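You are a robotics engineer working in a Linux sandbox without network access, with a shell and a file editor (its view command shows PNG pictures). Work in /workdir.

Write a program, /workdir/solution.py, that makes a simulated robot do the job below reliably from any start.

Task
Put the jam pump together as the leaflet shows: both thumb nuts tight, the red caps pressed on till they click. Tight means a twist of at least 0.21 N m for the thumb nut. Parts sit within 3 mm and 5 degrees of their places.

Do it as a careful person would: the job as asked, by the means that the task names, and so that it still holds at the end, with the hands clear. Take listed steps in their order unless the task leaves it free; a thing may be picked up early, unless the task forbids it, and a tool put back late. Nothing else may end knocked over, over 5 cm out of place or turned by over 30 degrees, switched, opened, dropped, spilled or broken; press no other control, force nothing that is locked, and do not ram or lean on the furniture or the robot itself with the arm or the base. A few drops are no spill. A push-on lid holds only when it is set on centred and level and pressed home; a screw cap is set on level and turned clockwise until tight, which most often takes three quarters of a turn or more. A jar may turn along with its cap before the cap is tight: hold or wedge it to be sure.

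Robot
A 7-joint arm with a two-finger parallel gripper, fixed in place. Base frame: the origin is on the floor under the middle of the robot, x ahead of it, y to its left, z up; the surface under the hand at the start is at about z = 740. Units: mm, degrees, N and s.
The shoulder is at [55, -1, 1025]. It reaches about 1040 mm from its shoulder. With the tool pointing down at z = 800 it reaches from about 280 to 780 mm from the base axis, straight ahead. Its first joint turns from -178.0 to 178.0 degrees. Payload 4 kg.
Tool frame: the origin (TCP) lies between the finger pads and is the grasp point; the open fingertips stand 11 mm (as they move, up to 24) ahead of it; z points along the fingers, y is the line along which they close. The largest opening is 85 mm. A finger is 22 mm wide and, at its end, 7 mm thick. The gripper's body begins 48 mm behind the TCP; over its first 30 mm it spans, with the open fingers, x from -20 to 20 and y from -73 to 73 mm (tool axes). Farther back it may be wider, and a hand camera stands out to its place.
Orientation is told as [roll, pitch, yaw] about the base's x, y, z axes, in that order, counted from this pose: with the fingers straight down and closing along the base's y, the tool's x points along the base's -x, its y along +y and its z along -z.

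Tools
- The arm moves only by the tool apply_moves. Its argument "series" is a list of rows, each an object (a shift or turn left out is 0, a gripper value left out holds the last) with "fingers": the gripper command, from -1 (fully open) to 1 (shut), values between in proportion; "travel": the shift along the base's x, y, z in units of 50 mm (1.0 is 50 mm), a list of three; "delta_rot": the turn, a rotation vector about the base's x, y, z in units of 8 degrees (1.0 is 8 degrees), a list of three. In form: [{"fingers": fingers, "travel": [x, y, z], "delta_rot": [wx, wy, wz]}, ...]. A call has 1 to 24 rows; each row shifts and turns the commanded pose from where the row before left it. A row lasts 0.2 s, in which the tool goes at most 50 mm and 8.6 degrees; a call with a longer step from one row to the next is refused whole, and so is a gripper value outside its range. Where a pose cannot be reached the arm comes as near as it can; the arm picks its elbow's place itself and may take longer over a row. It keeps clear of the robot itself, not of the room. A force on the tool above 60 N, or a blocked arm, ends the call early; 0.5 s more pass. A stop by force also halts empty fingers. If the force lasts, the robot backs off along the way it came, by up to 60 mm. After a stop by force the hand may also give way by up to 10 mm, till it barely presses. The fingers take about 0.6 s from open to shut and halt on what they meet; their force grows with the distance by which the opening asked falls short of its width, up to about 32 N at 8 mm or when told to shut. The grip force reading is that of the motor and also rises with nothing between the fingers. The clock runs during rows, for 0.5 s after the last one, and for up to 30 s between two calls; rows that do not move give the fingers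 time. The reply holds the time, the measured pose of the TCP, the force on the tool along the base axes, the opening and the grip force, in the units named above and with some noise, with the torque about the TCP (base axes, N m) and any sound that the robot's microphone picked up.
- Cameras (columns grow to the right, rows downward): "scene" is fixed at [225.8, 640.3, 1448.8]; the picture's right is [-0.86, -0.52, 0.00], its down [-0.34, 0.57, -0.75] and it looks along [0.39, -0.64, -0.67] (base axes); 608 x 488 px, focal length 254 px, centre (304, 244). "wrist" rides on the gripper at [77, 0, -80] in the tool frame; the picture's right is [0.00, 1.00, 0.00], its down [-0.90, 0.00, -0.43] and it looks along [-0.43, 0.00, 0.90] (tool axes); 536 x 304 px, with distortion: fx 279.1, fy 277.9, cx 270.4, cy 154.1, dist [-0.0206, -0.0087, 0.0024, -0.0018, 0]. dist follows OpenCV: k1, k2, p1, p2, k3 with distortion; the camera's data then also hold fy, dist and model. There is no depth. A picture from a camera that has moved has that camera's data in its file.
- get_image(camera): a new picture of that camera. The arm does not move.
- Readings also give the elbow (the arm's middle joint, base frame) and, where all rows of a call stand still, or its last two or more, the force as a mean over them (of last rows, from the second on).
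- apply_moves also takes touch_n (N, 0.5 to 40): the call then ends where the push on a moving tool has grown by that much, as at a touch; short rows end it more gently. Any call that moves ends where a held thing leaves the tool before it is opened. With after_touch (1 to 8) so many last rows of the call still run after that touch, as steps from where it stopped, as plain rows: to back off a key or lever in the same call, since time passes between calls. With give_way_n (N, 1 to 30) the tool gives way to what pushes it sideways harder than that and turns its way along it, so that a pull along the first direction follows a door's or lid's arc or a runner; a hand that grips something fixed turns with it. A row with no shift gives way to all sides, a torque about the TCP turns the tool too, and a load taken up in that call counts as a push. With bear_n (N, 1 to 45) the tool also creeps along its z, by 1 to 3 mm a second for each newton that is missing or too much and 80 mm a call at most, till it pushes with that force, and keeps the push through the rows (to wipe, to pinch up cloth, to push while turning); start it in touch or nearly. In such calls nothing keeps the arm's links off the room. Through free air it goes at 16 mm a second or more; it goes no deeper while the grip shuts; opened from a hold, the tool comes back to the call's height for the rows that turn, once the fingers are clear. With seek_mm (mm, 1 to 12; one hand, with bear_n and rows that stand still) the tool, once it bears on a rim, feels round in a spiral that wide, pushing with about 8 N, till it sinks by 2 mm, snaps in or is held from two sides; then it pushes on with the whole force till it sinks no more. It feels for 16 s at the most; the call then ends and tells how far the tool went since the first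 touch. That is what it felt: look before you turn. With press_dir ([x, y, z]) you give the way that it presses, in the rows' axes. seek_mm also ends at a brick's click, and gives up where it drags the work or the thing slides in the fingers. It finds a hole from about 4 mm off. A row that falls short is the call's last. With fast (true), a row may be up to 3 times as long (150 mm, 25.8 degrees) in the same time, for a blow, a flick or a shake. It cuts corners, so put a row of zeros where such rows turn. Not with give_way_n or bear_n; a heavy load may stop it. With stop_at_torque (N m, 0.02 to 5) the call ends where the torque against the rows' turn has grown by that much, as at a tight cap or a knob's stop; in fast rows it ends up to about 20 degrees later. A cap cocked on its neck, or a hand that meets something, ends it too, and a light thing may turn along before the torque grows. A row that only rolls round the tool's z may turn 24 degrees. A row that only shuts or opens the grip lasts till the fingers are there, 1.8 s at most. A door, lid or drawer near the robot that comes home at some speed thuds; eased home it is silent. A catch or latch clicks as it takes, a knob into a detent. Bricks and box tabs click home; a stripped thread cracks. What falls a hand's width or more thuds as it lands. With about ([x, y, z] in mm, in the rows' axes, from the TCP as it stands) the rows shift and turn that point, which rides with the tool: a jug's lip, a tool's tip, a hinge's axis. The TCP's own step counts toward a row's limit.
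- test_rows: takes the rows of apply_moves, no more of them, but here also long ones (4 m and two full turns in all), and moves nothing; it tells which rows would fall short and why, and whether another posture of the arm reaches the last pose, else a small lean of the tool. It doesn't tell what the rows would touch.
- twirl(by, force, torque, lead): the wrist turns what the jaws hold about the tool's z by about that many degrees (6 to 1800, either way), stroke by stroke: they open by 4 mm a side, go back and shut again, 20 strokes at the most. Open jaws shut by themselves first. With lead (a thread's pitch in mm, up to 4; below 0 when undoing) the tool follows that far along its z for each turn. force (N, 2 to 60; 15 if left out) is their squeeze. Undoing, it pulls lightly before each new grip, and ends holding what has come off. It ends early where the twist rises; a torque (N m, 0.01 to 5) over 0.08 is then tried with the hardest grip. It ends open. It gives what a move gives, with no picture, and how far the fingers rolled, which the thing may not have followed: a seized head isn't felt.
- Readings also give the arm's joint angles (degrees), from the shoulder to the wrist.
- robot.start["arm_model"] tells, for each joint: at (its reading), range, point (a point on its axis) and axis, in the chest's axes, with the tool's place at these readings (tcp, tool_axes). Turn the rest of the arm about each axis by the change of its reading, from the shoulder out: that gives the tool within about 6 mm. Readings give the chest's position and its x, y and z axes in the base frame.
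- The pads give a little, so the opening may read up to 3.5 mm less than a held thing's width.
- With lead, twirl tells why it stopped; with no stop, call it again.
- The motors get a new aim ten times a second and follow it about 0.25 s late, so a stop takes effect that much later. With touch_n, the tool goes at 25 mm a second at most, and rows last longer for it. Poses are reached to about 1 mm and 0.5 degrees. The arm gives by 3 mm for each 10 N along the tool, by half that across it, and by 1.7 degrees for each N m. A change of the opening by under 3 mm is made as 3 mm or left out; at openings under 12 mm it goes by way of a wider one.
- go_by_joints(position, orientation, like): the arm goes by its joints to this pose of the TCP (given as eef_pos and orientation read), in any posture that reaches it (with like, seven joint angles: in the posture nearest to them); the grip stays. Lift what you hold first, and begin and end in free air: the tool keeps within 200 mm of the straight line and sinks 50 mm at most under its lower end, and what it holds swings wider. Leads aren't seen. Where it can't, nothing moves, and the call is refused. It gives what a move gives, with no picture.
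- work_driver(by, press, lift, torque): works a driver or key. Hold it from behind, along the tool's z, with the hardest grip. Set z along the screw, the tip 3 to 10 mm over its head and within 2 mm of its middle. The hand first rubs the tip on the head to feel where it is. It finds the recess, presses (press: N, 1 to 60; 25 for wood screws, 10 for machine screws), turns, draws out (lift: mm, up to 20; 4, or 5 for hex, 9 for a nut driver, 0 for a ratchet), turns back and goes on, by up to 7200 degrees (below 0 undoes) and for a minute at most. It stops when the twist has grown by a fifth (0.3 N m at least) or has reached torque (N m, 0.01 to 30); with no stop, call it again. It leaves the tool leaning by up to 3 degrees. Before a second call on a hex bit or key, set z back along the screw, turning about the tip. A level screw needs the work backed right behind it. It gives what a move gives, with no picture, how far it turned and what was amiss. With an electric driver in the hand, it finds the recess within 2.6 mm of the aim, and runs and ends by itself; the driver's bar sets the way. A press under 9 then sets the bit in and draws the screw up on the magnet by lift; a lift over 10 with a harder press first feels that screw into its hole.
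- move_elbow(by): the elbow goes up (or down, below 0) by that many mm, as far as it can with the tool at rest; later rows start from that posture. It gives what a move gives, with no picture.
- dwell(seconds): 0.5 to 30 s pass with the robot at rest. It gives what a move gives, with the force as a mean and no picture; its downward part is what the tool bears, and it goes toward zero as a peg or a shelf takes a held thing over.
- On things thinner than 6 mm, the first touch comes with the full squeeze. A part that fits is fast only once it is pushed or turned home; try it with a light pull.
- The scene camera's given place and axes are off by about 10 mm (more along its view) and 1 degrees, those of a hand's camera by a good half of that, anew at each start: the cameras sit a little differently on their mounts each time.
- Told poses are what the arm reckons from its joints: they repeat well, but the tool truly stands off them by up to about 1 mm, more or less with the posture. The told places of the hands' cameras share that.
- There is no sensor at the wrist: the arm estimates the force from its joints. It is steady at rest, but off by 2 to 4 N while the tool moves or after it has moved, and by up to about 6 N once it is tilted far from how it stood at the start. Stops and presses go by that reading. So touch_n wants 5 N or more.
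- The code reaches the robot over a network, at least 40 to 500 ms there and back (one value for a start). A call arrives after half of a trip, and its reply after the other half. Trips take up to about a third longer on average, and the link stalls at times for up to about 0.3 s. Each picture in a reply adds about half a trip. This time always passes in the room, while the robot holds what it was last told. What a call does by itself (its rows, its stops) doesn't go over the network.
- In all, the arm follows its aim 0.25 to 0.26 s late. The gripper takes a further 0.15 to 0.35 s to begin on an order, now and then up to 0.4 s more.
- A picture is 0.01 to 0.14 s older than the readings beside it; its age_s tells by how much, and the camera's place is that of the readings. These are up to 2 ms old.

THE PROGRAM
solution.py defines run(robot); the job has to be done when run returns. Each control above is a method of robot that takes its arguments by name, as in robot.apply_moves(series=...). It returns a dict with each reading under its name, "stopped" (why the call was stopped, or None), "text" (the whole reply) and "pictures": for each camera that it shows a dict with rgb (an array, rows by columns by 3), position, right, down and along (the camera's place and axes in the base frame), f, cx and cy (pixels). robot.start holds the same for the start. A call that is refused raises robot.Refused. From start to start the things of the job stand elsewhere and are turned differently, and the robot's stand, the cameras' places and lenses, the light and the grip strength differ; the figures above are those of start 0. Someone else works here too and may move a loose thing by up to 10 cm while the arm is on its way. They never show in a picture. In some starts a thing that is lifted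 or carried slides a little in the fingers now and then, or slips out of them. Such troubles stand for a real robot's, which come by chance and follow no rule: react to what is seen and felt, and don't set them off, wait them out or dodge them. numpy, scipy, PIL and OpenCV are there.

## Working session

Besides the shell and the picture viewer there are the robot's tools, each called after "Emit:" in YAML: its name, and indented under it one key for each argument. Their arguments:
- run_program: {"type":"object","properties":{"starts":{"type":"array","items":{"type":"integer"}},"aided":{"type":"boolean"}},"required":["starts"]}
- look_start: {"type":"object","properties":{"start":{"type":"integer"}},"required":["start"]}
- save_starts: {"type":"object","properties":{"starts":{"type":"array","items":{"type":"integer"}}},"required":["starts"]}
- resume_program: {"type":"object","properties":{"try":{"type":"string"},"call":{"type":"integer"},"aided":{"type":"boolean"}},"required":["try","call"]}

Start 0 reads:
t: 0.0
eef_pos: [119.1, -356.9, 1133.2]
orientation: [0.0, 0.0, 0.0]
force: [0.0, 0.0, 0.0]
ft_torque: [0.0, 0.0, 0.0]
finger_gap: 85.1
gripper_force: 0.1
joint angles: [-80.8, 6.5, 0.1, 83.6, 0.0, 90.0, -99.1]
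elbow: [61.9, -48.1, 1443.0]
chest position: [0.2, -0.1, 1024.7]
chest axes: [[1.0, 0.0, 0.0], [0.0, 1.0, 0.0], [0.0, 0.0, 1.0]]
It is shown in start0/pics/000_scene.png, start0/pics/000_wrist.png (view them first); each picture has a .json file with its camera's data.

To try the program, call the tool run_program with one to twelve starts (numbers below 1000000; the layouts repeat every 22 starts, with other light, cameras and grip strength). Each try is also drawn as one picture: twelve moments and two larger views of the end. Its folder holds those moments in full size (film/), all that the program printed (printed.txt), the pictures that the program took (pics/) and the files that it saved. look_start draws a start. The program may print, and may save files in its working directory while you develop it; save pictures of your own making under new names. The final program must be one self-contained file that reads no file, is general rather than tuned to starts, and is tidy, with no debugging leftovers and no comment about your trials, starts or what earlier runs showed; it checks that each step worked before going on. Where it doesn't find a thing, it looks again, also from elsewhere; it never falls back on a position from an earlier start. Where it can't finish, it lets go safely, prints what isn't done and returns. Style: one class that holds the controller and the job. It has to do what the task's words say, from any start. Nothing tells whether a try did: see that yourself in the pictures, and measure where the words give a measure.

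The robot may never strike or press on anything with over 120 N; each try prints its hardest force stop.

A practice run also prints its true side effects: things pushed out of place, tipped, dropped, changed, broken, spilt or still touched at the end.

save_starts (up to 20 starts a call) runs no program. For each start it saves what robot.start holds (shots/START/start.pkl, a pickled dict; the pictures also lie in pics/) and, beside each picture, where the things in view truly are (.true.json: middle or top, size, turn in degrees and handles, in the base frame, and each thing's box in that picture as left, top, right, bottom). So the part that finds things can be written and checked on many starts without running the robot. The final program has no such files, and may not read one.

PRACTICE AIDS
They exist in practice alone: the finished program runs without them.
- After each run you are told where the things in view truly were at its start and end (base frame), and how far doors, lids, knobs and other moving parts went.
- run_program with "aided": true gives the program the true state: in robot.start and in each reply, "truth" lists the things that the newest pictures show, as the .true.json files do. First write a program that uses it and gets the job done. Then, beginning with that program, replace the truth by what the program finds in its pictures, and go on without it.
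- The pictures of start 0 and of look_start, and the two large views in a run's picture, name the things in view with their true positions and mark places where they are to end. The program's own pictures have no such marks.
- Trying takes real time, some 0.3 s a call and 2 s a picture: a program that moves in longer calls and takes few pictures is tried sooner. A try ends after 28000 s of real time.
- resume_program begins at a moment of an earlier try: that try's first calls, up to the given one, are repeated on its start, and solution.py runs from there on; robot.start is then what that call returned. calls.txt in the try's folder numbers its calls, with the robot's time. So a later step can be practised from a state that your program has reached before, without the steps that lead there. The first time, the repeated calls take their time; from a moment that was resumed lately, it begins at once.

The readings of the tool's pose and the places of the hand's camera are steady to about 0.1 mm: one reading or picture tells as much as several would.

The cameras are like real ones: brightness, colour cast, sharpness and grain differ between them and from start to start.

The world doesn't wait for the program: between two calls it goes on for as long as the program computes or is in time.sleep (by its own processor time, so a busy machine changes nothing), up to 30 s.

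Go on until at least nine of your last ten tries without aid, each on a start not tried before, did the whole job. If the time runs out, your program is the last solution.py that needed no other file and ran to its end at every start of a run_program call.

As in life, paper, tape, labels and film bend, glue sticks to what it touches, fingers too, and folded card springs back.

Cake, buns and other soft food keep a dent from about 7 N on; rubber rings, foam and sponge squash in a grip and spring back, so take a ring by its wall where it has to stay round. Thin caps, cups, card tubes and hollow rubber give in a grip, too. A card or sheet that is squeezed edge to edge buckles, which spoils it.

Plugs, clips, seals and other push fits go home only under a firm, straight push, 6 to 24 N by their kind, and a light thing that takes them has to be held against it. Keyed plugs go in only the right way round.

```bash
cd /workdir && ls -laR . | head -50 && cat start0/pics/*.json; nproc; python3 -c "import cv2, scipy, numpy; print(cv2.__version__, scipy.__version__, numpy.__version__)"
```

```text
.:
total 16
drwxr-xr-x  4 agent agent 4096 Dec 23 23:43 .
drwxr-xr-x 22 root  root  4096 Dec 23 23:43 ..
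drwxr-xr-x  2 agent agent 4096 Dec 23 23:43 pics
drwxr-xr-x  3 agent agent 4096 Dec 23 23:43 start0

./pics:
total 8
drwxr-xr-x 2 agent agent 4096 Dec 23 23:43 .
drwxr-xr-x 4 agent agent 4096 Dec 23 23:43 ..

./start0:
total 12
drwxr-xr-x 3 agent agent 4096 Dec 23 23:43 .
drwxr-xr-x 4 agent agent 4096 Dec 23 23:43 ..
drwxr-xr-x 2 agent agent 4096 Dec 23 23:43 pics

./start0/pics:
total 616
drwxr-xr-x 2 agent agent   4096 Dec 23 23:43 .
drwxr-xr-x 3 agent agent   4096 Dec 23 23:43 ..
-rw-r--r-- 1 agent agent    197 Jan  1  1970 000_scene.json
-rw-r--r-- 1 agent agent 387763 Jan  1  1970 000_scene.png
-rw-r--r-- 1 agent agent    273 Jan  1  1970 000_wrist.json
-rw-r--r-- 1 agent agent 224977 Jan  1  1970 000_wrist.png
{"position": [225.8, 640.3, 1448.8], "right": [-0.8557, -0.5175, 0.0], "down": [-0.3444, 0.5694, -0.7465], "along": [0.3863, -0.6387, -0.6654], "f": 254.2, "cx": 304.0, "cy": 244.0, "age_s": 0.032}{"position": [42.7, -356.8, 1213.5], "right": [0.0003, 1.0, 0.0009], "down": [0.9028, -0.0007, 0.4301], "along": [0.4301, 0.0006, -0.9028], "f": 279.1, "cx": 270.4, "cy": 154.1, "fy": 277.9, "dist": [-0.0206, -0.0087, 0.0024, -0.0018, 0], "model": "radial", "age_s": 0.037}2
4.12.0 1.16.1 2.3.5
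```

View /workdir/start0/pics/000_scene.png

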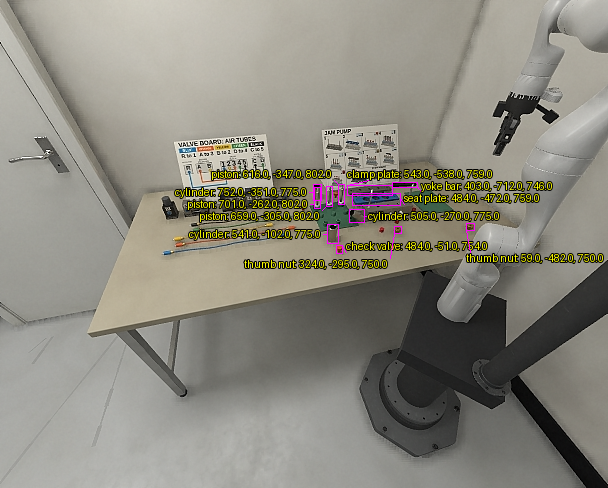

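View /workdir/start0/pics/000_wrist.png

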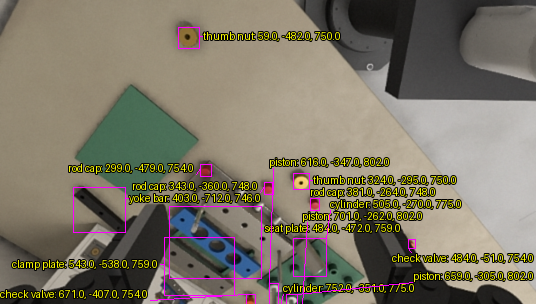

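Emit:
save_starts:
  starts: [0,1,2,3,4,5,6,7,8,9,10,11,12,13,14,15,16,17,18,19]

```text
shots/0: start.pkl, pics/000_scene.true.json, pics/000_wrist.true.json
shots/1: start.pkl, pics/000_scene.true.json, pics/000_wrist.true.json
shots/2: start.pkl, pics/000_scene.true.json, pics/000_wrist.true.json
shots/3: start.pkl, pics/000_scene.true.json, pics/000_wrist.true.json
shots/4: start.pkl, pics/000_scene.true.json, pics/000_wrist.true.json
shots/5: start.pkl, pics/000_scene.true.json, pics/000_wrist.true.json
shots/6: start.pkl, pics/000_scene.true.json, pics/000_wrist.true.json
shots/7: start.pkl, pics/000_scene.true.json, pics/000_wrist.true.json
shots/8: start.pkl, pics/000_scene.true.json, pics/000_wrist.true.json
shots/9: start.pkl, pics/000_scene.true.json, pics/000_wrist.true.json
shots/10: start.pkl, pics/000_scene.true.json, pics/000_wrist.true.json
shots/11: start.pkl, pics/000_scene.true.json, pics/000_wrist.true.json
shots/12: start.pkl, pics/000_scene.true.json, pics/000_wrist.true.json
shots/13: start.pkl, pics/000_scene.true.json, pics/000_wrist.true.json
shots/14: start.pkl, pics/000_scene.true.json, pics/000_wrist.true.json
shots/15: start.pkl, pics/000_scene.true.json, pics/000_wrist.true.json
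shots/16: start.pkl, pics/000_scene.true.json, pics/000_wrist.true.json
shots/17: start.pkl, pics/000_scene.true.json, pics/000_wrist.true.json
shots/18: start.pkl, pics/000_scene.true.json, pics/000_wrist.true.json
shots/19: start.pkl, pics/000_scene.true.json, pics/000_wrist.true.json
```

Emit:
look_start:
  start: 1

```text
t: 0.0
eef_pos: [446.0, -310.6, 1075.8]
orientation: [-0.1, 0.0, 0.1]
force: [0.0, 0.0, 0.0]
ft_torque: [0.0, 0.0, 0.0]
finger_gap: 85.2
gripper_force: 0.1
joint angles: [-29.0, 25.7, 17.0, 68.4, -7.2, 86.9, -135.2]
elbow: [218.0, -94.1, 1403.0]
chest position: [0.1, -0.1, 1024.9]
chest axes: [[1.0, 0.0004, 0.0], [-0.0004, 1.0, 0.0], [0.0, 0.0, 1.0]]
pictures: runs/002_start1/pics/000_scene.png, runs/002_start1/pics/000_wrist.png
```

```bash
cd /workdir && cat shots/0/pics/000_scene.true.json; echo; cat shots/0/pics/000_wrist.true.json; echo; python3 -c "
import pickle
d=pickle.load(open('shots/0/start.pkl','rb'))
for k,v in d.items():
    if k=='pictures':
        for c,p in v.items(): print(c,{a:(b if a!='rgb' else b.shape) for a,b in p.items()})
    else: print(k,v)
"
```

```text
{"time_s": 0.0, "things": [{"name": "seat plate", "centre": [484.0, -472.0, 759.0], "size": [228.0, 52.0, 10.0], "yaw": -138.0, "tilt": 0, "foot_top_z": [754.0, 764.0], "box": [352, 193, 400, 205]}, {"name": "clamp plate", "centre": [543.0, -538.0, 759.0], "size": [228.0, 48.0, 10.0], "yaw": -138.0, "tilt": 0, "foot_top_z": [754.0, 764.0], "box": [347, 185, 392, 195]}, {"name": "yoke bar", "centre": [403.0, -712.0, 746.0], "size": [128.0, 24.0, 12.0], "yaw": 35.0, "tilt": 0, "foot_top_z": [740.0, 752.0], "box": [392, 182, 417, 187]}, {"name": "cylinder", "centre": [752.0, -351.0, 775.0], "size": [36.0, 36.0, 70.0], "yaw": -7.0, "tilt": 0, "foot_top_z": [740.0, 810.0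], "box": [313, 184, 321, 200]}, {"name": "piston", "centre": [701.0, -262.0, 802.0], "size": [27.0, 27.0, 113.0], "yaw": -135.0, "tilt": 0, "foot_top_z": [746.0, 859.0], "box": [314, 187, 320, 208]}, {"name": "check valve", "centre": [671.0, -407.0, 754.0], "size": [23.0, 23.0, 28.0], "yaw": -43.0, "tilt": 0, "foot_top_z": [740.0, 768.0]}, {"name": "cylinder", "centre": [541.0, -102.0, 775.0], "size": [36.0, 36.0, 70.0], "yaw": 49.0, "tilt": 0, "foot_top_z": [740.0, 810.0], "box": [327, 224, 338, 243]}, {"name": "piston", "centre": [659.0, -305.0, 802.0], "size": [27.0, 27.0, 113.0], "yaw": -135.0, "tilt": 0, "foot_top_z": [746.0, 859.0], "box": [326, 186, 332, 206]}, {"name": "check valve", "centre": [484.0, -51.0, 754.0], "size": [23.0, 23.0, 28.0], "yaw": 106.0, "tilt": 0, "foot_top_z": [740.0, 768.0], "box": [336, 245, 342, 253]}, {"name": "cylinder", "centre": [505.0, -270.0, 775.0], "size": [36.0, 36.0, 70.0], "yaw": -74.0, "tilt": 50, "foot_top_z": [733.0, 817.0], "box": [349, 209, 364, 222]}, {"name": "piston", "centre": [616.0, -347.0, 802.0], "size": [27.0, 27.0, 113.0], "yaw": -135.0, "tilt": 0, "foot_top_z": [746.0, 859.0], "box": [338, 184, 344, 204]}, {"name": "rod cap", "centre": [381.0, -264.0, 748.0], "size": [19.0, 19.0, 17.0], "yaw": -4.0, "tilt": 0, "foot_top_z": [740.0, 757.0]}, {"name": "rod cap", "centre": [343.0, -360.0, 748.0], "size": [19.0, 19.0, 17.0], "yaw": -65.0, "tilt": 0, "foot_top_z": [740.0, 757.0]}, {"name": "rod cap", "centre": [299.0, -479.0, 754.0], "size": [19.0, 19.0, 17.0], "yaw": 64.0, "tilt": 0, "foot_top_z": [746.0, 763.0]}, {"name": "thumb nut", "centre": [59.0, -482.0, 750.0], "size": [30.0, 30.0, 20.0], "yaw": -23.0, "tilt": 0, "foot_top_z": [740.0, 760.0], "box": [466, 223, 474, 230]}, {"name": "thumb nut", "centre": [324.0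, -295.0, 750.0], "size": [30.0, 30.0, 20.0], "yaw": 100.0, "tilt": 0, "foot_top_z": [740.0, 760.0], "box": [394, 226, 401, 233]}]}
{"time_s": 0.0, "things": [{"name": "seat plate", "centre": [484.0, -472.0, 759.0], "size": [228.0, 52.0, 10.0], "yaw": -138.0, "tilt": 0, "foot_top_z": [754.0, 764.0], "box": [169, 206, 261, 278]}, {"name": "clamp plate", "centre": [543.0, -538.0, 759.0], "size": [228.0, 48.0, 10.0], "yaw": -138.0, "tilt": 0, "foot_top_z": [754.0, 764.0], "box": [164, 237, 234, 295]}, {"name": "yoke bar", "centre": [403.0, -712.0, 746.0], "size": [128.0, 24.0, 12.0], "yaw": 35.0, "tilt": 0, "foot_top_z": [740.0, 752.0], "box": [73, 187, 125, 232]}, {"name": "cylinder", "centre": [752.0, -351.0, 775.0], "size": [36.0, 36.0, 70.0], "yaw": -7.0, "tilt": 0, "foot_top_z": [740.0, 810.0], "box": [266, 310, 279, 317]}, {"name": "piston", "centre": [701.0, -262.0, 802.0], "size": [27.0, 27.0, 113.0], "yaw": -135.0, "tilt": 0, "foot_top_z": [746.0, 859.0], "box": [302, 306, 313, 317]}, {"name": "check valve", "centre": [671.0, -407.0, 754.0], "size": [23.0, 23.0, 28.0], "yaw": -43.0, "tilt": 0, "foot_top_z": [740.0, 768.0], "box": [246, 294, 255, 307]}, {"name": "cylinder", "centre": [541.0, -102.0, 775.0], "size": [36.0, 36.0, 70.0], "yaw": 49.0, "tilt": 0, "foot_top_z": [740.0, 810.0]}, {"name": "piston", "centre": [659.0, -305.0, 802.0], "size": [27.0, 27.0, 113.0], "yaw": -135.0, "tilt": 0, "foot_top_z": [746.0, 859.0], "box": [286, 294, 297, 317]}, {"name": "check valve", "centre": [484.0, -51.0, 754.0], "size": [23.0, 23.0, 28.0], "yaw": 106.0, "tilt": 0, "foot_top_z": [740.0, 768.0], "box": [408, 239, 415, 248]}, {"name": "cylinder", "centre": [505.0, -270.0, 775.0], "size": [36.0, 36.0, 70.0], "yaw": -74.0, "tilt": 50, "foot_top_z": [733.0, 817.0], "box": [293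, 238, 326, 276]}, {"name": "piston", "centre": [616.0, -347.0, 802.0], "size": [27.0, 27.0, 113.0], "yaw": -135.0, "tilt": 0, "foot_top_z": [746.0, 859.0], "box": [269, 283, 278, 317]}, {"name": "rod cap", "centre": [381.0, -264.0, 748.0], "size": [19.0, 19.0, 17.0], "yaw": -4.0, "tilt": 0, "foot_top_z": [740.0, 757.0], "box": [310, 198, 319, 210]}, {"name": "rod cap", "centre": [343.0, -360.0, 748.0], "size": [19.0, 19.0, 17.0], "yaw": -65.0, "tilt": 0, "foot_top_z": [740.0, 757.0], "box": [264, 182, 273, 194]}, {"name": "rod cap", "centre": [299.0, -479.0, 754.0], "size": [19.0, 19.0, 17.0], "yaw": 64.0, "tilt": 0, "foot_top_z": [746.0, 763.0], "box": [200, 164, 211, 176]}, {"name": "thumb nut", "centre": [59.0, -482.0, 750.0], "size": [30.0, 30.0, 20.0], "yaw": -23.0, "tilt": 0, "foot_top_z": [740.0, 760.0], "box": [178, 27, 199, 48]}, {"name": "thumb nut", "centre": [324.0, -295.0, 750.0], "size": [30.0, 30.0, 20.0], "yaw": 100.0, "tilt": 0, "foot_top_z": [740.0, 760.0], "box": [293, 173, 309, 189]}]}
stopped None
text t: 0.0
eef_pos: [119.1, -356.9, 1133.2]
orientation: [0.0, 0.0, 0.0]
force: [0.0, 0.0, 0.0]
ft_torque: [0.0, 0.0, 0.0]
finger_gap: 85.1
gripper_force: 0.1
joint angles: [-80.8, 6.5, 0.1, 83.6, 0.0, 90.0, -99.1]
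elbow: [61.9, -48.1, 1443.0]
chest position: [0.2, -0.1, 1024.7]
chest axes: [[1.0, 0.0, 0.0], [0.0, 1.0, 0.0], [0.0, 0.0, 1.0]]
t 0.0
eef_pos [119.1, -356.9, 1133.2]
orientation [0.0, 0.0, 0.0]
force [0.0, 0.0, 0.0]
ft_torque [0.0, 0.0, 0.0]
finger_gap 85.1
gripper_force 0.1
joint angles [-80.8, 6.5, 0.1, 83.6, 0.0, 90.0, -99.1]
elbow [61.9, -48.1, 1443.0]
chest position [0.2, -0.1, 1024.7]
chest axes [[1.0, 0.0, 0.0], [0.0, 1.0, 0.0], [0.0, 0.0, 1.0]]
scene {'position': array([ 225.8,  640.3, 1448.8]), 'right': array([-0.8557, -0.5175,  0.    ]), 'down': array([-0.3444,  0.5694, -0.7465]), 'along': array([ 0.3863, -0.6387, -0.6654]), 'f': 254.2, 'cx': 304.0, 'cy': 244.0, 'age_s': 0.032, 'rgb': (488, 608, 3)}
wrist {'position': array([  42.7, -356.8, 1213.5]), 'right': array([3.e-04, 1.e+00, 9.e-04]), 'down': array([ 9.028e-01, -7.000e-04,  4.301e-01]), 'along': array([ 4.301e-01,  6.000e-04, -9.028e-01]), 'f': 279.1, 'cx': 270.4, 'cy': 154.1, 'fy': 277.9, 'dist': array([-0.0206, -0.0087,  0.0024, -0.0018,  0.    ]), 'model': 'radial', 'age_s': 0.037, 'rgb': (304, 536, 3)}
arm_model {'at': [-80.76, 6.46, 0.12, 83.56, -0.05, 89.97, -99.11], 'range': [[-175.0, 175.0], [-126.0, 126.0], [-175.0, 175.0], [2.0, 145.0], [-175.0, 175.0], [-117.0, 117.0], [-175.0, 175.0]], 'point': [[60.0, 0.0, -128.4], [54.7, -0.9, 0.0], [52.2, -25.2, 209.0], [62.3, -47.6, 418.1], [101.6, -252.4, 418.0], [118.6, -356.9, 418.0], [118.9, -356.9, 250.6]], 'axis': [[0.0, 0.0, 1.0], [0.987, 0.1605, 0.0], [-0.018, 0.111, -0.9937], [0.9874, 0.1585, -0.0002], [-0.1585, 0.9874, 0.0002], [0.9874, 0.1585, 0.0006], [-0.0006, 0.0002, 1.0]], 'slides': [False, False, False, False, False, False, False], 'tcp': [119.0, -356.9, 108.5], 'tool_axes': [[-1.0, -0.0003, -0.0006], [-0.0003, 1.0, -0.0002], [0.0006, -0.0002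, -1.0]]}
```

View /workdir/runs/002_start1/pics/000_scene.png

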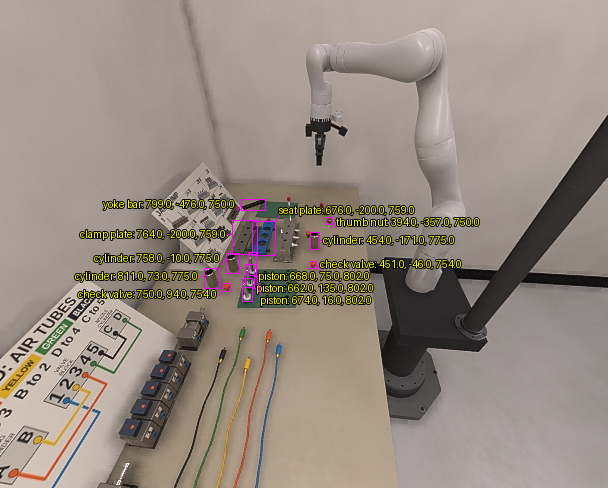

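View /workdir/runs/002_start1/pics/000_wrist.png

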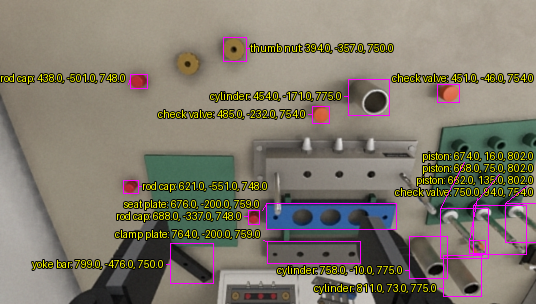

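Emit:
save_starts:
  starts: [20,21,22,23,44,45]

```text
shots/20: start.pkl, pics/000_scene.true.json, pics/000_wrist.true.json
shots/21: start.pkl, pics/000_scene.true.json, pics/000_wrist.true.json
shots/22: start.pkl, pics/000_scene.true.json, pics/000_wrist.true.json
shots/23: start.pkl, pics/000_scene.true.json, pics/000_wrist.true.json
shots/44: start.pkl, pics/000_scene.true.json, pics/000_wrist.true.json
shots/45: start.pkl, pics/000_scene.true.json, pics/000_wrist.true.json
```

```bash
cd /workdir && mkdir -p dev && cat > dev/list.py <<'E'
import json,pickle,sys
for s in list(range(24))+[44,45]:
    d=pickle.load(open(f'shots/{s}/start.pkl','rb'))
    T={}
    for c in ('scene','wrist'):
        for t in json.load(open(f'shots/{s}/pics/000_{c}.true.json'))['things']:
            T[(t['name'],tuple(t['centre']))]=t
    print('==',s,d['eef_pos'],d['orientation'],d['joint angles'],'scene',d['scene']['position'],d['scene']['rgb'].shape,d['scene']['f'],'wrist',d['wrist']['rgb'].shape,d['wrist']['f'],d['chest position'])
    for k,t in sorted(T.items()):
        print('  ',t['name'],t['centre'],t['size'],t['yaw'],t['tilt'],{a:b for a,b in t.items() if a not in('name','centre','size','yaw','tilt','box','foot_top_z')})
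E
python3 dev/list.py > dev/list.txt; grep == dev/list.txt; head -120 dev/list.txt | grep -v ==
```

```text
Traceback (most recent call last):
  File "/workdir/dev/list.py", line 8, in <module>
    print('==',s,d['eef_pos'],d['orientation'],d['joint angles'],'scene',d['scene']['position'],d['scene']['rgb'].shape,d['scene']['f'],'wrist',d['wrist']['rgb'].shape,d['wrist']['f'],d['chest position'])
                                                                         ~^^^^^^^^^
KeyError: 'scene'
```

```bash
cd /workdir && cat > dev/mont.py <<'E'
import pickle,numpy as np,cv2
for nm,ss in (('a',range(0,12)),('b',range(12,24))):
    ims=[]
    for s in ss:
        d=pickle.load(open(f'shots/{s}/start.pkl','rb'))
        im=cv2.resize(d['wrist']['rgb'][:,:,::-1],(536,304)).copy()
        cv2.putText(im,str(s),(5,20),0,0.7,(0,255,255),2)
        ims.append(im)
    cv2.imwrite(f'dev/w_{nm}.png',np.vstack([np.hstack(ims[i:i+3]) for i in range(0,12,3)]))
E
python3 dev/mont.py
```

```text
Traceback (most recent call last):
  File "/workdir/dev/mont.py", line 6, in <module>
    im=cv2.resize(d['wrist']['rgb'][:,:,::-1],(536,304)).copy()
                  ~^^^^^^^^^
KeyError: 'wrist'
```

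View /workdir/dev/w_a.png

```text
The path /workdir/dev/w_a.png does not exist. Please provide a valid path.
```

```bash
cd /workdir && sed -i "s/d\['scene'\]/d['pictures']['scene']/g; s/d\['wrist'\]/d['pictures']['wrist']/g" dev/list.py dev/mont.py && python3 dev/list.py > dev/list.txt; grep == dev/list.txt; head -120 dev/list.txt | cut -c1-100; python3 dev/mont.py
```

```text
== 0 [119.1, -356.9, 1133.2] [0.0, 0.0, 0.0] [-80.8, 6.5, 0.1, 83.6, 0.0, 90.0, -99.1] scene [ 225.8  640.3 1448.8] (488, 608, 3) 254.2 wrist (304, 536, 3) 279.1 [0.2, -0.1, 1024.7]
== 1 [446.0, -310.6, 1075.8] [-0.1, 0.0, 0.1] [-29.0, 25.7, 17.0, 68.4, -7.2, 86.9, -135.2] scene [ 401.   638.5 1449.1] (488, 608, 3) 250.5 wrist (304, 536, 3) 279.1 [0.1, -0.1, 1024.9]
== 2 [316.2, 327.4, 1114.8] [-0.1, -0.1, 0.0] [54.4, 13.9, 3.3, 77.7, -0.6, 88.4, 128.9] scene [ 398.7  641.7 1446.3] (488, 608, 3) 235.9 wrist (304, 536, 3) 279.1 [0.1, -0.1, 1024.9]
== 3 [226.1, -300.6, 1129.1] [0.0, 0.0, 0.0] [-60.7, 4.0, 0.7, 87.1, 0.0, 88.9, -118.7] scene [  55.3 -502.9 1285. ] (488, 608, 3) 203.8 wrist (304, 536, 3) 279.1 [0.0, -0.1, 1024.8]
== 4 [285.8, 360.1, 1073.7] [0.1, 0.1, -0.1] [56.9, 15.8, -1.0, 82.8, 0.2, 81.4, 122.0] scene [ 399.9  492.  1286. ] (488, 608, 3) 308.2 wrist (304, 536, 3) 279.1 [0.1, -0.1, 1024.9]
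== 5 [435.4, 147.3, 1119.3] [0.0, 0.0, 0.1] [-15.6, 19.1, -53.5, 77.8, 15.3, 90.6, 143.9] scene [ 403.1 -491.8 1286.5] (488, 608, 3) 203.8 wrist (304, 536, 3) 279.1 [0.2, -0.2, 1024.7]
== 6 [418.1, -120.4, 1091.6] [0.0, 0.0, 0.0] [2.2, 9.0, 25.2, 88.8, -3.9, 83.0, -156.7] scene [ 405.5  491.4 1447.6] (488, 608, 3) 270.3 wrist (304, 536, 3) 279.1 [-0.1, -0.0, 1024.9]
== 7 [342.2, -306.9, 1053.1] [0.1, 0.0, 0.0] [-47.5, 15.2, 0.2, 87.3, -0.1, 77.5, -132.3] scene [ 403.1 -500.9 1444. ] (488, 608, 3) 239.3 wrist (304, 536, 3) 279.1 [-0.0, -0.1, 1024.8]
== 8 [133.0, -351.3, 1104.2] [0.1, 0.0, 0.1] [-77.8, 6.3, 0.8, 89.0, -0.1, 84.7, -101.4] scene [ 397.4  489.7 1448.1] (488, 608, 3) 244.7 wrist (304, 536, 3) 279.1 [0.0, 0.1, 1024.8]
== 9 [337.4, 319.9, 1110.6] [0.0, 0.0, 0.0] [50.9, 15.0, 2.8, 77.0, -0.7, 88.0, 131.8] scene [  57.8  491.4 1289.2] (488, 608, 3) 277.4 wrist (304, 536, 3) 279.1 [0.2, 0.0, 1024.7]
== 10 [189.1, -325.7, 1136.4] [0.0, -0.1, 0.0] [-68.4, 4.9, 0.3, 84.8, -0.1, 90.3, -111.3] scene [  53.2 -646.4 1444.5] (488, 608, 3) 203.8 wrist (304, 536, 3) 279.1 [0.2, -0.2, 1024.8]
== 11 [402.5, -222.7, 1091.4] [0.0, 0.0, 0.0] [-9.9, 13.8, 30.8, 83.8, -7.1, 84.3, -139.3] scene [ 221.8 -642.1 1446.1] (488, 608, 3) 295.2 wrist (304, 536, 3) 279.1 [-0.1, -0.0, 1024.7]
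== 12 [407.1, -213.3, 1130.1] [0.0, 0.0, 0.2] [-11.3, 13.2, 27.5, 77.1, -6.0, 91.2, -141.8] scene [ 223.8  490.6 1447.6] (488, 608, 3) 261.3 wrist (304, 536, 3) 279.1 [-0.1, -0.1, 1024.8]
== 13 [431.8, -193.2, 1121.2] [0.0, -0.1, 0.0] [-7.9, 14.8, 27.3, 76.7, -6.8, 90.0, -145.6] scene [ 228.1  494.4 1447.3] (488, 608, 3) 230.7 wrist (304, 536, 3) 279.1 [0.1, 0.2, 1024.7]
== 14 [219.5, -305.8, 1113.2] [0.0, -0.1, 0.0] [-61.3, 4.2, 1.5, 89.8, -0.2, 86.0, -117.2] scene [ 396.2 -498.3 1284.3] (488, 608, 3) 203.8 wrist (304, 536, 3) 279.1 [0.1, 0.0, 1024.7]
== 15 [64.8, -370.7, 1118.9] [0.0, 0.1, 0.1] [-89.4, 7.7, 0.1, 84.7, 0.1, 87.6, -90.5] scene [ 222.6  486.3 1293.1] (488, 608, 3) 290.7 wrist (304, 536, 3) 279.1 [-0.1, -0.2, 1024.8]
== 16 [460.0, 2.2, 1047.2] [0.0, -0.2, 0.0] [55.0, 36.3, 94.3, 93.1, -36.3, 89.9, -139.7] scene [ 406.4  492.4 1287.4] (488, 608, 3) 231.2 wrist (304, 536, 3) 279.1 [-0.2, 0.0, 1024.8]
== 17 [334.8, -315.9, 1072.2] [0.1, -0.1, 0.0] [-49.3, 14.9, -0.2, 84.1, 0.0, 80.9, -130.8] scene [ 401.3 -492.6 1285.7] (488, 608, 3) 250.3 wrist (304, 536, 3) 279.1 [-0.1, -0.0, 1024.8]
== 18 [484.9, 245.4, 1074.0] [0.0, 0.0, 0.1] [16.3, 26.8, -23.3, 68.6, 10.3, 86.6, 142.1] scene [  55.9  638.7 1290.6] (488, 608, 3) 305.6 wrist (304, 536, 3) 279.1 [-0.0, -0.2, 1025.0]
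== 19 [63.1, -370.8, 1088.5] [0.0, 0.0, 0.0] [-88.7, 8.1, 1.2, 89.8, -0.2, 82.1, -90.1] scene [ 397.9 -644.6 1444.8] (488, 608, 3) 254.0 wrist (304, 536, 3) 279.1 [-0.1, 0.2, 1025.0]
== 20 [316.1, -334.0, 1107.9] [-0.1, -0.1, -0.1] [-35.9, 14.9, 23.0, 78.6, -5.8, 87.6, -121.7] scene [ 402.3 -498.6 1443.9] (488, 608, 3) 249.5 wrist (304, 536, 3) 279.1 [0.1, -0.3, 1024.9]
== 21 [460.2, 4.2, 1113.2] [0.0, -0.1, 0.1] [54.5, 33.4, 96.5, 82.5, -33.7, 99.7, -143.1] scene [ 406.2  641.  1448.4] (488, 608, 3) 316.0 wrist (304, 536, 3) 279.1 [-0.1, 0.0, 1024.7]
== 22 [342.8, -333.3, 1043.5] [0.0, 0.0, 0.0] [-49.2, 18.1, 0.9, 85.0, -0.3, 76.8, -129.9] scene [ 218.7  487.9 1450. ] (488, 608, 3) 295.4 wrist (304, 536, 3) 279.1 [0.0, 0.1, 1024.7]
== 23 [403.9, 182.2, 1072.0] [0.0, 0.0, 0.0] [-7.4, 16.0, -46.4, 88.3, 11.6, 80.7, 140.2] scene [  58.6 -491.8 1289.5] (488, 608, 3) 272.9 wrist (304, 536, 3) 279.1 [-0.1, -0.0, 1024.9]
== 44 [251.3, -280.0, 1131.3] [0.0, 0.0, 0.0] [-53.7, 3.3, 2.4, 87.4, -0.1, 89.3, -123.9] scene [ 225.7  636.9 1293.9] (488, 608, 3) 306.6 wrist (304, 536, 3) 279.1 [0.0, 0.1, 1024.7]
== 45 [235.9, -293.8, 1136.4] [0.0, -0.1, 0.0] [-59.5, 3.8, -0.1, 86.0, 0.0, 90.1, -120.7] scene [ 222.1  487.4 1290.8] (488, 608, 3) 248.7 wrist (304, 536, 3) 279.1 [-0.0, -0.1, 1025.1]
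== 0 [119.1, -356.9, 1133.2] [0.0, 0.0, 0.0] [-80.8, 6.5, 0.1, 83.6, 0.0, 90.0, -99.1] scene [ 225.8
   check valve [484.0, -51.0, 754.0] [23.0, 23.0, 28.0] 106.0 0 {}
   check valve [671.0, -407.0, 754.0] [23.0, 23.0, 28.0] -43.0 0 {}
   clamp plate [543.0, -538.0, 759.0] [228.0, 48.0, 10.0] -138.0 0 {}
   cylinder [505.0, -270.0, 775.0] [36.0, 36.0, 70.0] -74.0 50 {}
   cylinder [541.0, -102.0, 775.0] [36.0, 36.0, 70.0] 49.0 0 {}
   cylinder [752.0, -351.0, 775.0] [36.0, 36.0, 70.0] -7.0 0 {}
   piston [616.0, -347.0, 802.0] [27.0, 27.0, 113.0] -135.0 0 {}
   piston [659.0, -305.0, 802.0] [27.0, 27.0, 113.0] -135.0 0 {}
   piston [701.0, -262.0, 802.0] [27.0, 27.0, 113.0] -135.0 0 {}
   rod cap [299.0, -479.0, 754.0] [19.0, 19.0, 17.0] 64.0 0 {}
   rod cap [343.0, -360.0, 748.0] [19.0, 19.0, 17.0] -65.0 0 {}
   rod cap [381.0, -264.0, 748.0] [19.0, 19.0, 17.0] -4.0 0 {}
   seat plate [484.0, -472.0, 759.0] [228.0, 52.0, 10.0] -138.0 0 {}
   thumb nut [59.0, -482.0, 750.0] [30.0, 30.0, 20.0] -23.0 0 {}
   thumb nut [324.0, -295.0, 750.0] [30.0, 30.0, 20.0] 100.0 0 {}
   yoke bar [403.0, -712.0, 746.0] [128.0, 24.0, 12.0] 35.0 0 {}
== 1 [446.0, -310.6, 1075.8] [-0.1, 0.0, 0.1] [-29.0, 25.7, 17.0, 68.4, -7.2, 86.9, -135.2] scene [ 
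   check valve [451.0, -46.0, 754.0] [23.0, 23.0, 28.0] -102.0 0 {}
   check valve [485.0, -232.0, 754.0] [23.0, 23.0, 28.0] 147.0 0 {}
   check valve [750.0, 94.0, 754.0] [23.0, 23.0, 28.0] -101.0 0 {}
   clamp plate [764.0, -200.0, 759.0] [228.0, 48.0, 10.0] -90.0 0 {}
   cylinder [454.0, -171.0, 775.0] [36.0, 36.0, 70.0] -155.0 0 {}
   cylinder [758.0, -10.0, 775.0] [36.0, 36.0, 70.0] -110.0 0 {}
   cylinder [811.0, 73.0, 775.0] [36.0, 36.0, 70.0] 77.0 0 {}
   piston [662.0, 135.0, 802.0] [27.0, 27.0, 113.0] -84.0 0 {}
   piston [668.0, 75.0, 802.0] [27.0, 27.0, 113.0] -84.0 0 {}
   piston [674.0, 16.0, 802.0] [27.0, 27.0, 113.0] -84.0 0 {}
   rod cap [438.0, -501.0, 748.0] [19.0, 19.0, 17.0] 43.0 0 {}
   rod cap [621.0, -551.0, 748.0] [19.0, 19.0, 17.0] -135.0 0 {}
   rod cap [688.0, -337.0, 748.0] [19.0, 19.0, 17.0] 0.0 0 {}
   seat plate [676.0, -200.0, 759.0] [228.0, 52.0, 10.0] -90.0 0 {}
   thumb nut [394.0, -357.0, 750.0] [30.0, 30.0, 20.0] -18.0 0 {}
   yoke bar [799.0, -476.0, 750.0] [128.0, 24.0, 12.0] 37.0 4 {}
== 2 [316.2, 327.4, 1114.8] [-0.1, -0.1, 0.0] [54.4, 13.9, 3.3, 77.7, -0.6, 88.4, 128.9] scene [ 398
   check valve [420.0, 319.0, 754.0] [23.0, 23.0, 28.0] 35.0 0 {}
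   check valve [520.0, 32.0, 754.0] [23.0, 23.0, 28.0] -83.0 0 {}
   check valve [765.0, 184.0, 754.0] [23.0, 23.0, 28.0] 67.0 0 {}
   clamp plate [767.0, 12.0, 759.0] [228.0, 48.0, 10.0] -95.0 0 {}
   cylinder [390.0, 138.0, 775.0] [36.0, 36.0, 70.0] -18.0 0 {}
   cylinder [413.0, 243.0, 775.0] [36.0, 36.0, 70.0] 96.0 0 {}
   cylinder [531.0, 376.0, 775.0] [36.0, 36.0, 70.0] 38.0 0 {}
   piston [682.0, 307.0, 802.0] [27.0, 27.0, 113.0] -89.0 0 {}
   piston [683.0, 247.0, 802.0] [27.0, 27.0, 113.0] -89.0 0 {}
   piston [684.0, 187.0, 802.0] [27.0, 27.0, 113.0] -89.0 0 {}
   rod cap [658.0, -144.0, 748.0] [19.0, 19.0, 17.0] 68.0 0 {}
   seat plate [680.0, 20.0, 759.0] [228.0, 52.0, 10.0] -95.0 0 {}
   thumb nut [444.0, -229.0, 750.0] [30.0, 30.0, 20.0] 177.0 0 {}
   thumb nut [766.0, -167.0, 750.0] [30.0, 30.0, 20.0] -19.0 0 {}
   yoke bar [552.0, -338.0, 751.0] [128.0, 24.0, 12.0] -102.0 4 {}
== 3 [226.1, -300.6, 1129.1] [0.0, 0.0, 0.0] [-60.7, 4.0, 0.7, 87.1, 0.0, 88.9, -118.7] scene [  55.
   check valve [278.0, -451.0, 751.0] [23.0, 23.0, 28.0] 114.0 91 {}
   check valve [622.0, -152.0, 754.0] [23.0, 23.0, 28.0] 124.0 0 {}
   check valve [702.0, -266.0, 754.0] [23.0, 23.0, 28.0] 126.0 0 {}
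   clamp plate [502.0, -575.0, 759.0] [228.0, 48.0, 10.0] -134.0 0 {}
   cylinder [382.0, -302.0, 758.0] [36.0, 36.0, 70.0] -126.0 90 {}
   cylinder [540.0, -289.0, 781.0] [36.0, 36.0, 70.0] 62.0 0 {}
   cylinder [678.0, -415.0, 775.0] [36.0, 36.0, 70.0] -75.0 0 {}
   piston [580.0, -383.0, 802.0] [27.0, 27.0, 113.0] -135.0 0 {}
   piston [623.0, -340.0, 802.0] [27.0, 27.0, 113.0] -135.0 0 {}
   piston [665.0, -298.0, 802.0] [27.0, 27.0, 113.0] -135.0 0 {}
   rod cap [86.0, -371.0, 748.0] [19.0, 19.0, 17.0] 42.0 0 {}
   rod cap [326.0, -773.0, 748.0] [19.0, 19.0, 17.0] -91.0 0 {}
   rod cap [420.0, -253.0, 748.0] [19.0, 19.0, 17.0] -150.0 0 {}
   seat plate [438.0, -515.0, 759.0] [228.0, 52.0, 10.0] -134.0 0 {}
   thumb nut [162.0, -614.0, 756.0] [30.0, 30.0, 20.0] 135.0 0 {}
   yoke bar [-8.0, -611.0, 746.0] [128.0, 24.0, 12.0] 127.0 0 {}
== 4 [285.8, 360.1, 1073.7] [0.1, 0.1, -0.1] [56.9, 15.8, -1.0, 82.8, 0.2, 81.4, 122.0] scene [ 399.
   check valve [351.0, 338.0, 754.0] [23.0, 23.0, 28.0] -102.0 0 {}
   check valve [699.0, 306.0, 754.0] [23.0, 23.0, 28.0] -4.0 0 {}
   check valve [788.0, 326.0, 754.0] [23.0, 23.0, 28.0] 110.0 0 {}
   clamp plate [707.0, 72.0, 759.0] [228.0, 48.0, 10.0] -88.0 0 {}
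   cylinder [304.0, 220.0, 775.0] [36.0, 36.0, 70.0] -69.0 0 {}
   cylinder [542.0, 191.0, 778.0] [36.0, 36.0, 70.0] -115.0 35 {}
   cylinder [702.0, 229.0, 775.0] [36.0, 36.0, 70.0] 151.0 0 {}
   piston [631.0, 240.0, 802.0] [27.0, 27.0, 113.0] -90.0 0 {}
   piston [631.0, 300.0, 802.0] [27.0, 27.0, 113.0] -90.0 0 {}
   piston [631.0, 360.0, 802.0] [27.0, 27.0, 113.0] -90.0 0 {}
   rod cap [313.0, -55.0, 748.0] [19.0, 19.0, 17.0] 158.0 0 {}
   rod cap [550.0, -135.0, 754.0] [19.0, 19.0, 17.0] -10.0 0 {}
   rod cap [600.0, -92.0, 748.0] [19.0, 19.0, 17.0] 128.0 0 {}
   seat plate [619.0, 69.0, 759.0] [228.0, 52.0, 10.0] -88.0 0 {}
   thumb nut [411.0, 109.0, 750.0] [30.0, 30.0, 20.0] 150.0 0 {}
   yoke bar [711.0, -268.0, 750.0] [128.0, 24.0, 12.0] 0.0 4 {}
== 5 [435.4, 147.3, 1119.3] [0.0, 0.0, 0.1] [-15.6, 19.1, -53.5, 77.8, 15.3, 90.6, 143.9] scene [ 40
   check valve [449.0, 86.0, 754.0] [23.0, 23.0, 28.0] 161.0 0 {}
   check valve [753.0, 245.0, 754.0] [23.0, 23.0, 28.0] 116.0 0 {}
   check valve [767.0, 87.0, 754.0] [23.0, 23.0, 28.0] 123.0 0 {}
   clamp plate [756.0, -75.0, 759.0] [228.0, 48.0, 10.0] -90.0 0 {}
   cylinder [403.0, 266.0, 775.0] [36.0, 36.0, 70.0] 94.0 0 {}
   cylinder [411.0, -41.0, 775.0] [36.0, 36.0, 70.0] -68.0 0 {}
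   cylinder [481.0, -15.0, 775.0] [36.0, 36.0, 70.0] 176.0 0 {}
   piston [681.0, 90.0, 802.0] [27.0, 27.0, 113.0] -90.0 0 {}
   piston [681.0, 150.0, 802.0] [27.0, 27.0, 113.0] -90.0 0 {}
   piston [681.0, 210.0, 802.0] [27.0, 27.0, 113.0] -90.0 0 {}
   rod cap [473.0, -92.0, 748.0] [19.0, 19.0, 17.0] -65.0 0 {}
   rod cap [628.0, -459.0, 748.0] [19.0, 19.0, 17.0] 63.0 0 {}
   rod cap [740.0, -275.0, 748.0] [19.0, 19.0, 17.0] 111.0 0 {}
   seat plate [668.0, -76.0, 759.0] [228.0, 52.0, 10.0] -90.0 0 {}
   thumb nut [417.0, -191.0, 750.0] [30.0, 30.0, 20.0] -10.0 0 {}
   yoke bar [486.0, -448.0, 749.0] [128.0, 24.0, 12.0] -133.0 3 {}
== 6 [418.1, -120.4, 1091.6] [0.0, 0.0, 0.0] [2.2, 9.0, 25.2, 88.8, -3.9, 83.0, -156.7] scene [ 405.
   check valve [323.0, -230.0, 754.0] [23.0, 23.0, 28.0] 113.0 0 {}
   check valve [538.0, -49.0, 754.0] [23.0, 23.0, 28.0] 60.0 0 {}
   check valve [576.0, -1.0, 754.0] [23.0, 23.0, 28.0] -84.0 0 {}
   clamp plate [618.0, -450.0, 759.0] [228.0, 48.0, 10.0] -136.0 0 {}
   cylinder [659.0, 74.0, 775.0] [36.0, 36.0, 70.0] -144.0 0 {}
   cylinder [749.0, 17.0, 775.0] [36.0, 36.0, 70.0] 106.0 0 {}
   cylinder [885.0, -119.0, 775.0] [36.0, 36.0, 70.0] 16.0 0 {}
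   piston [722.0, -241.0, 802.0] [27.0, 27.0, 113.0] -135.0 0 {}
   piston [764.0, -199.0, 802.0] [27.0, 27.0, 113.0] -135.0 0 {}
   piston [807.0, -156.0, 802.0] [27.0, 27.0, 113.0] -135.0 0 {}
   rod cap [266.0, -383.0, 748.0] [19.0, 19.0, 17.0] -157.0 0 {}
   rod cap [361.0, -338.0, 748.0] [19.0, 19.0, 17.0] 145.0 0 {}
   seat plate [557.0, -387.0, 759.0] [228.0, 52.0, 10.0] -136.0 0 {}
   thumb nut [212.0, -247.0, 750.0] [30.0, 30.0, 20.0] 19.0 0 {}
   thumb nut [336.0, -528.0, 756.0] [30.0, 30.0, 20.0] 177.0 0 {}
   yoke bar [193.0, -587.0, 746.0] [128.0, 24.0, 12.0] -37.0 0 {}
== 7 [342.2, -306.9, 1053.1] [0.1, 0.0, 0.0] [-47.5, 15.2, 0.2, 87.3, -0.1, 77.5, -132.3] scene [ 40
   check valve [401.0, -306.0, 754.0] [23.0, 23.0, 28.0] 83.0 0 {}
```

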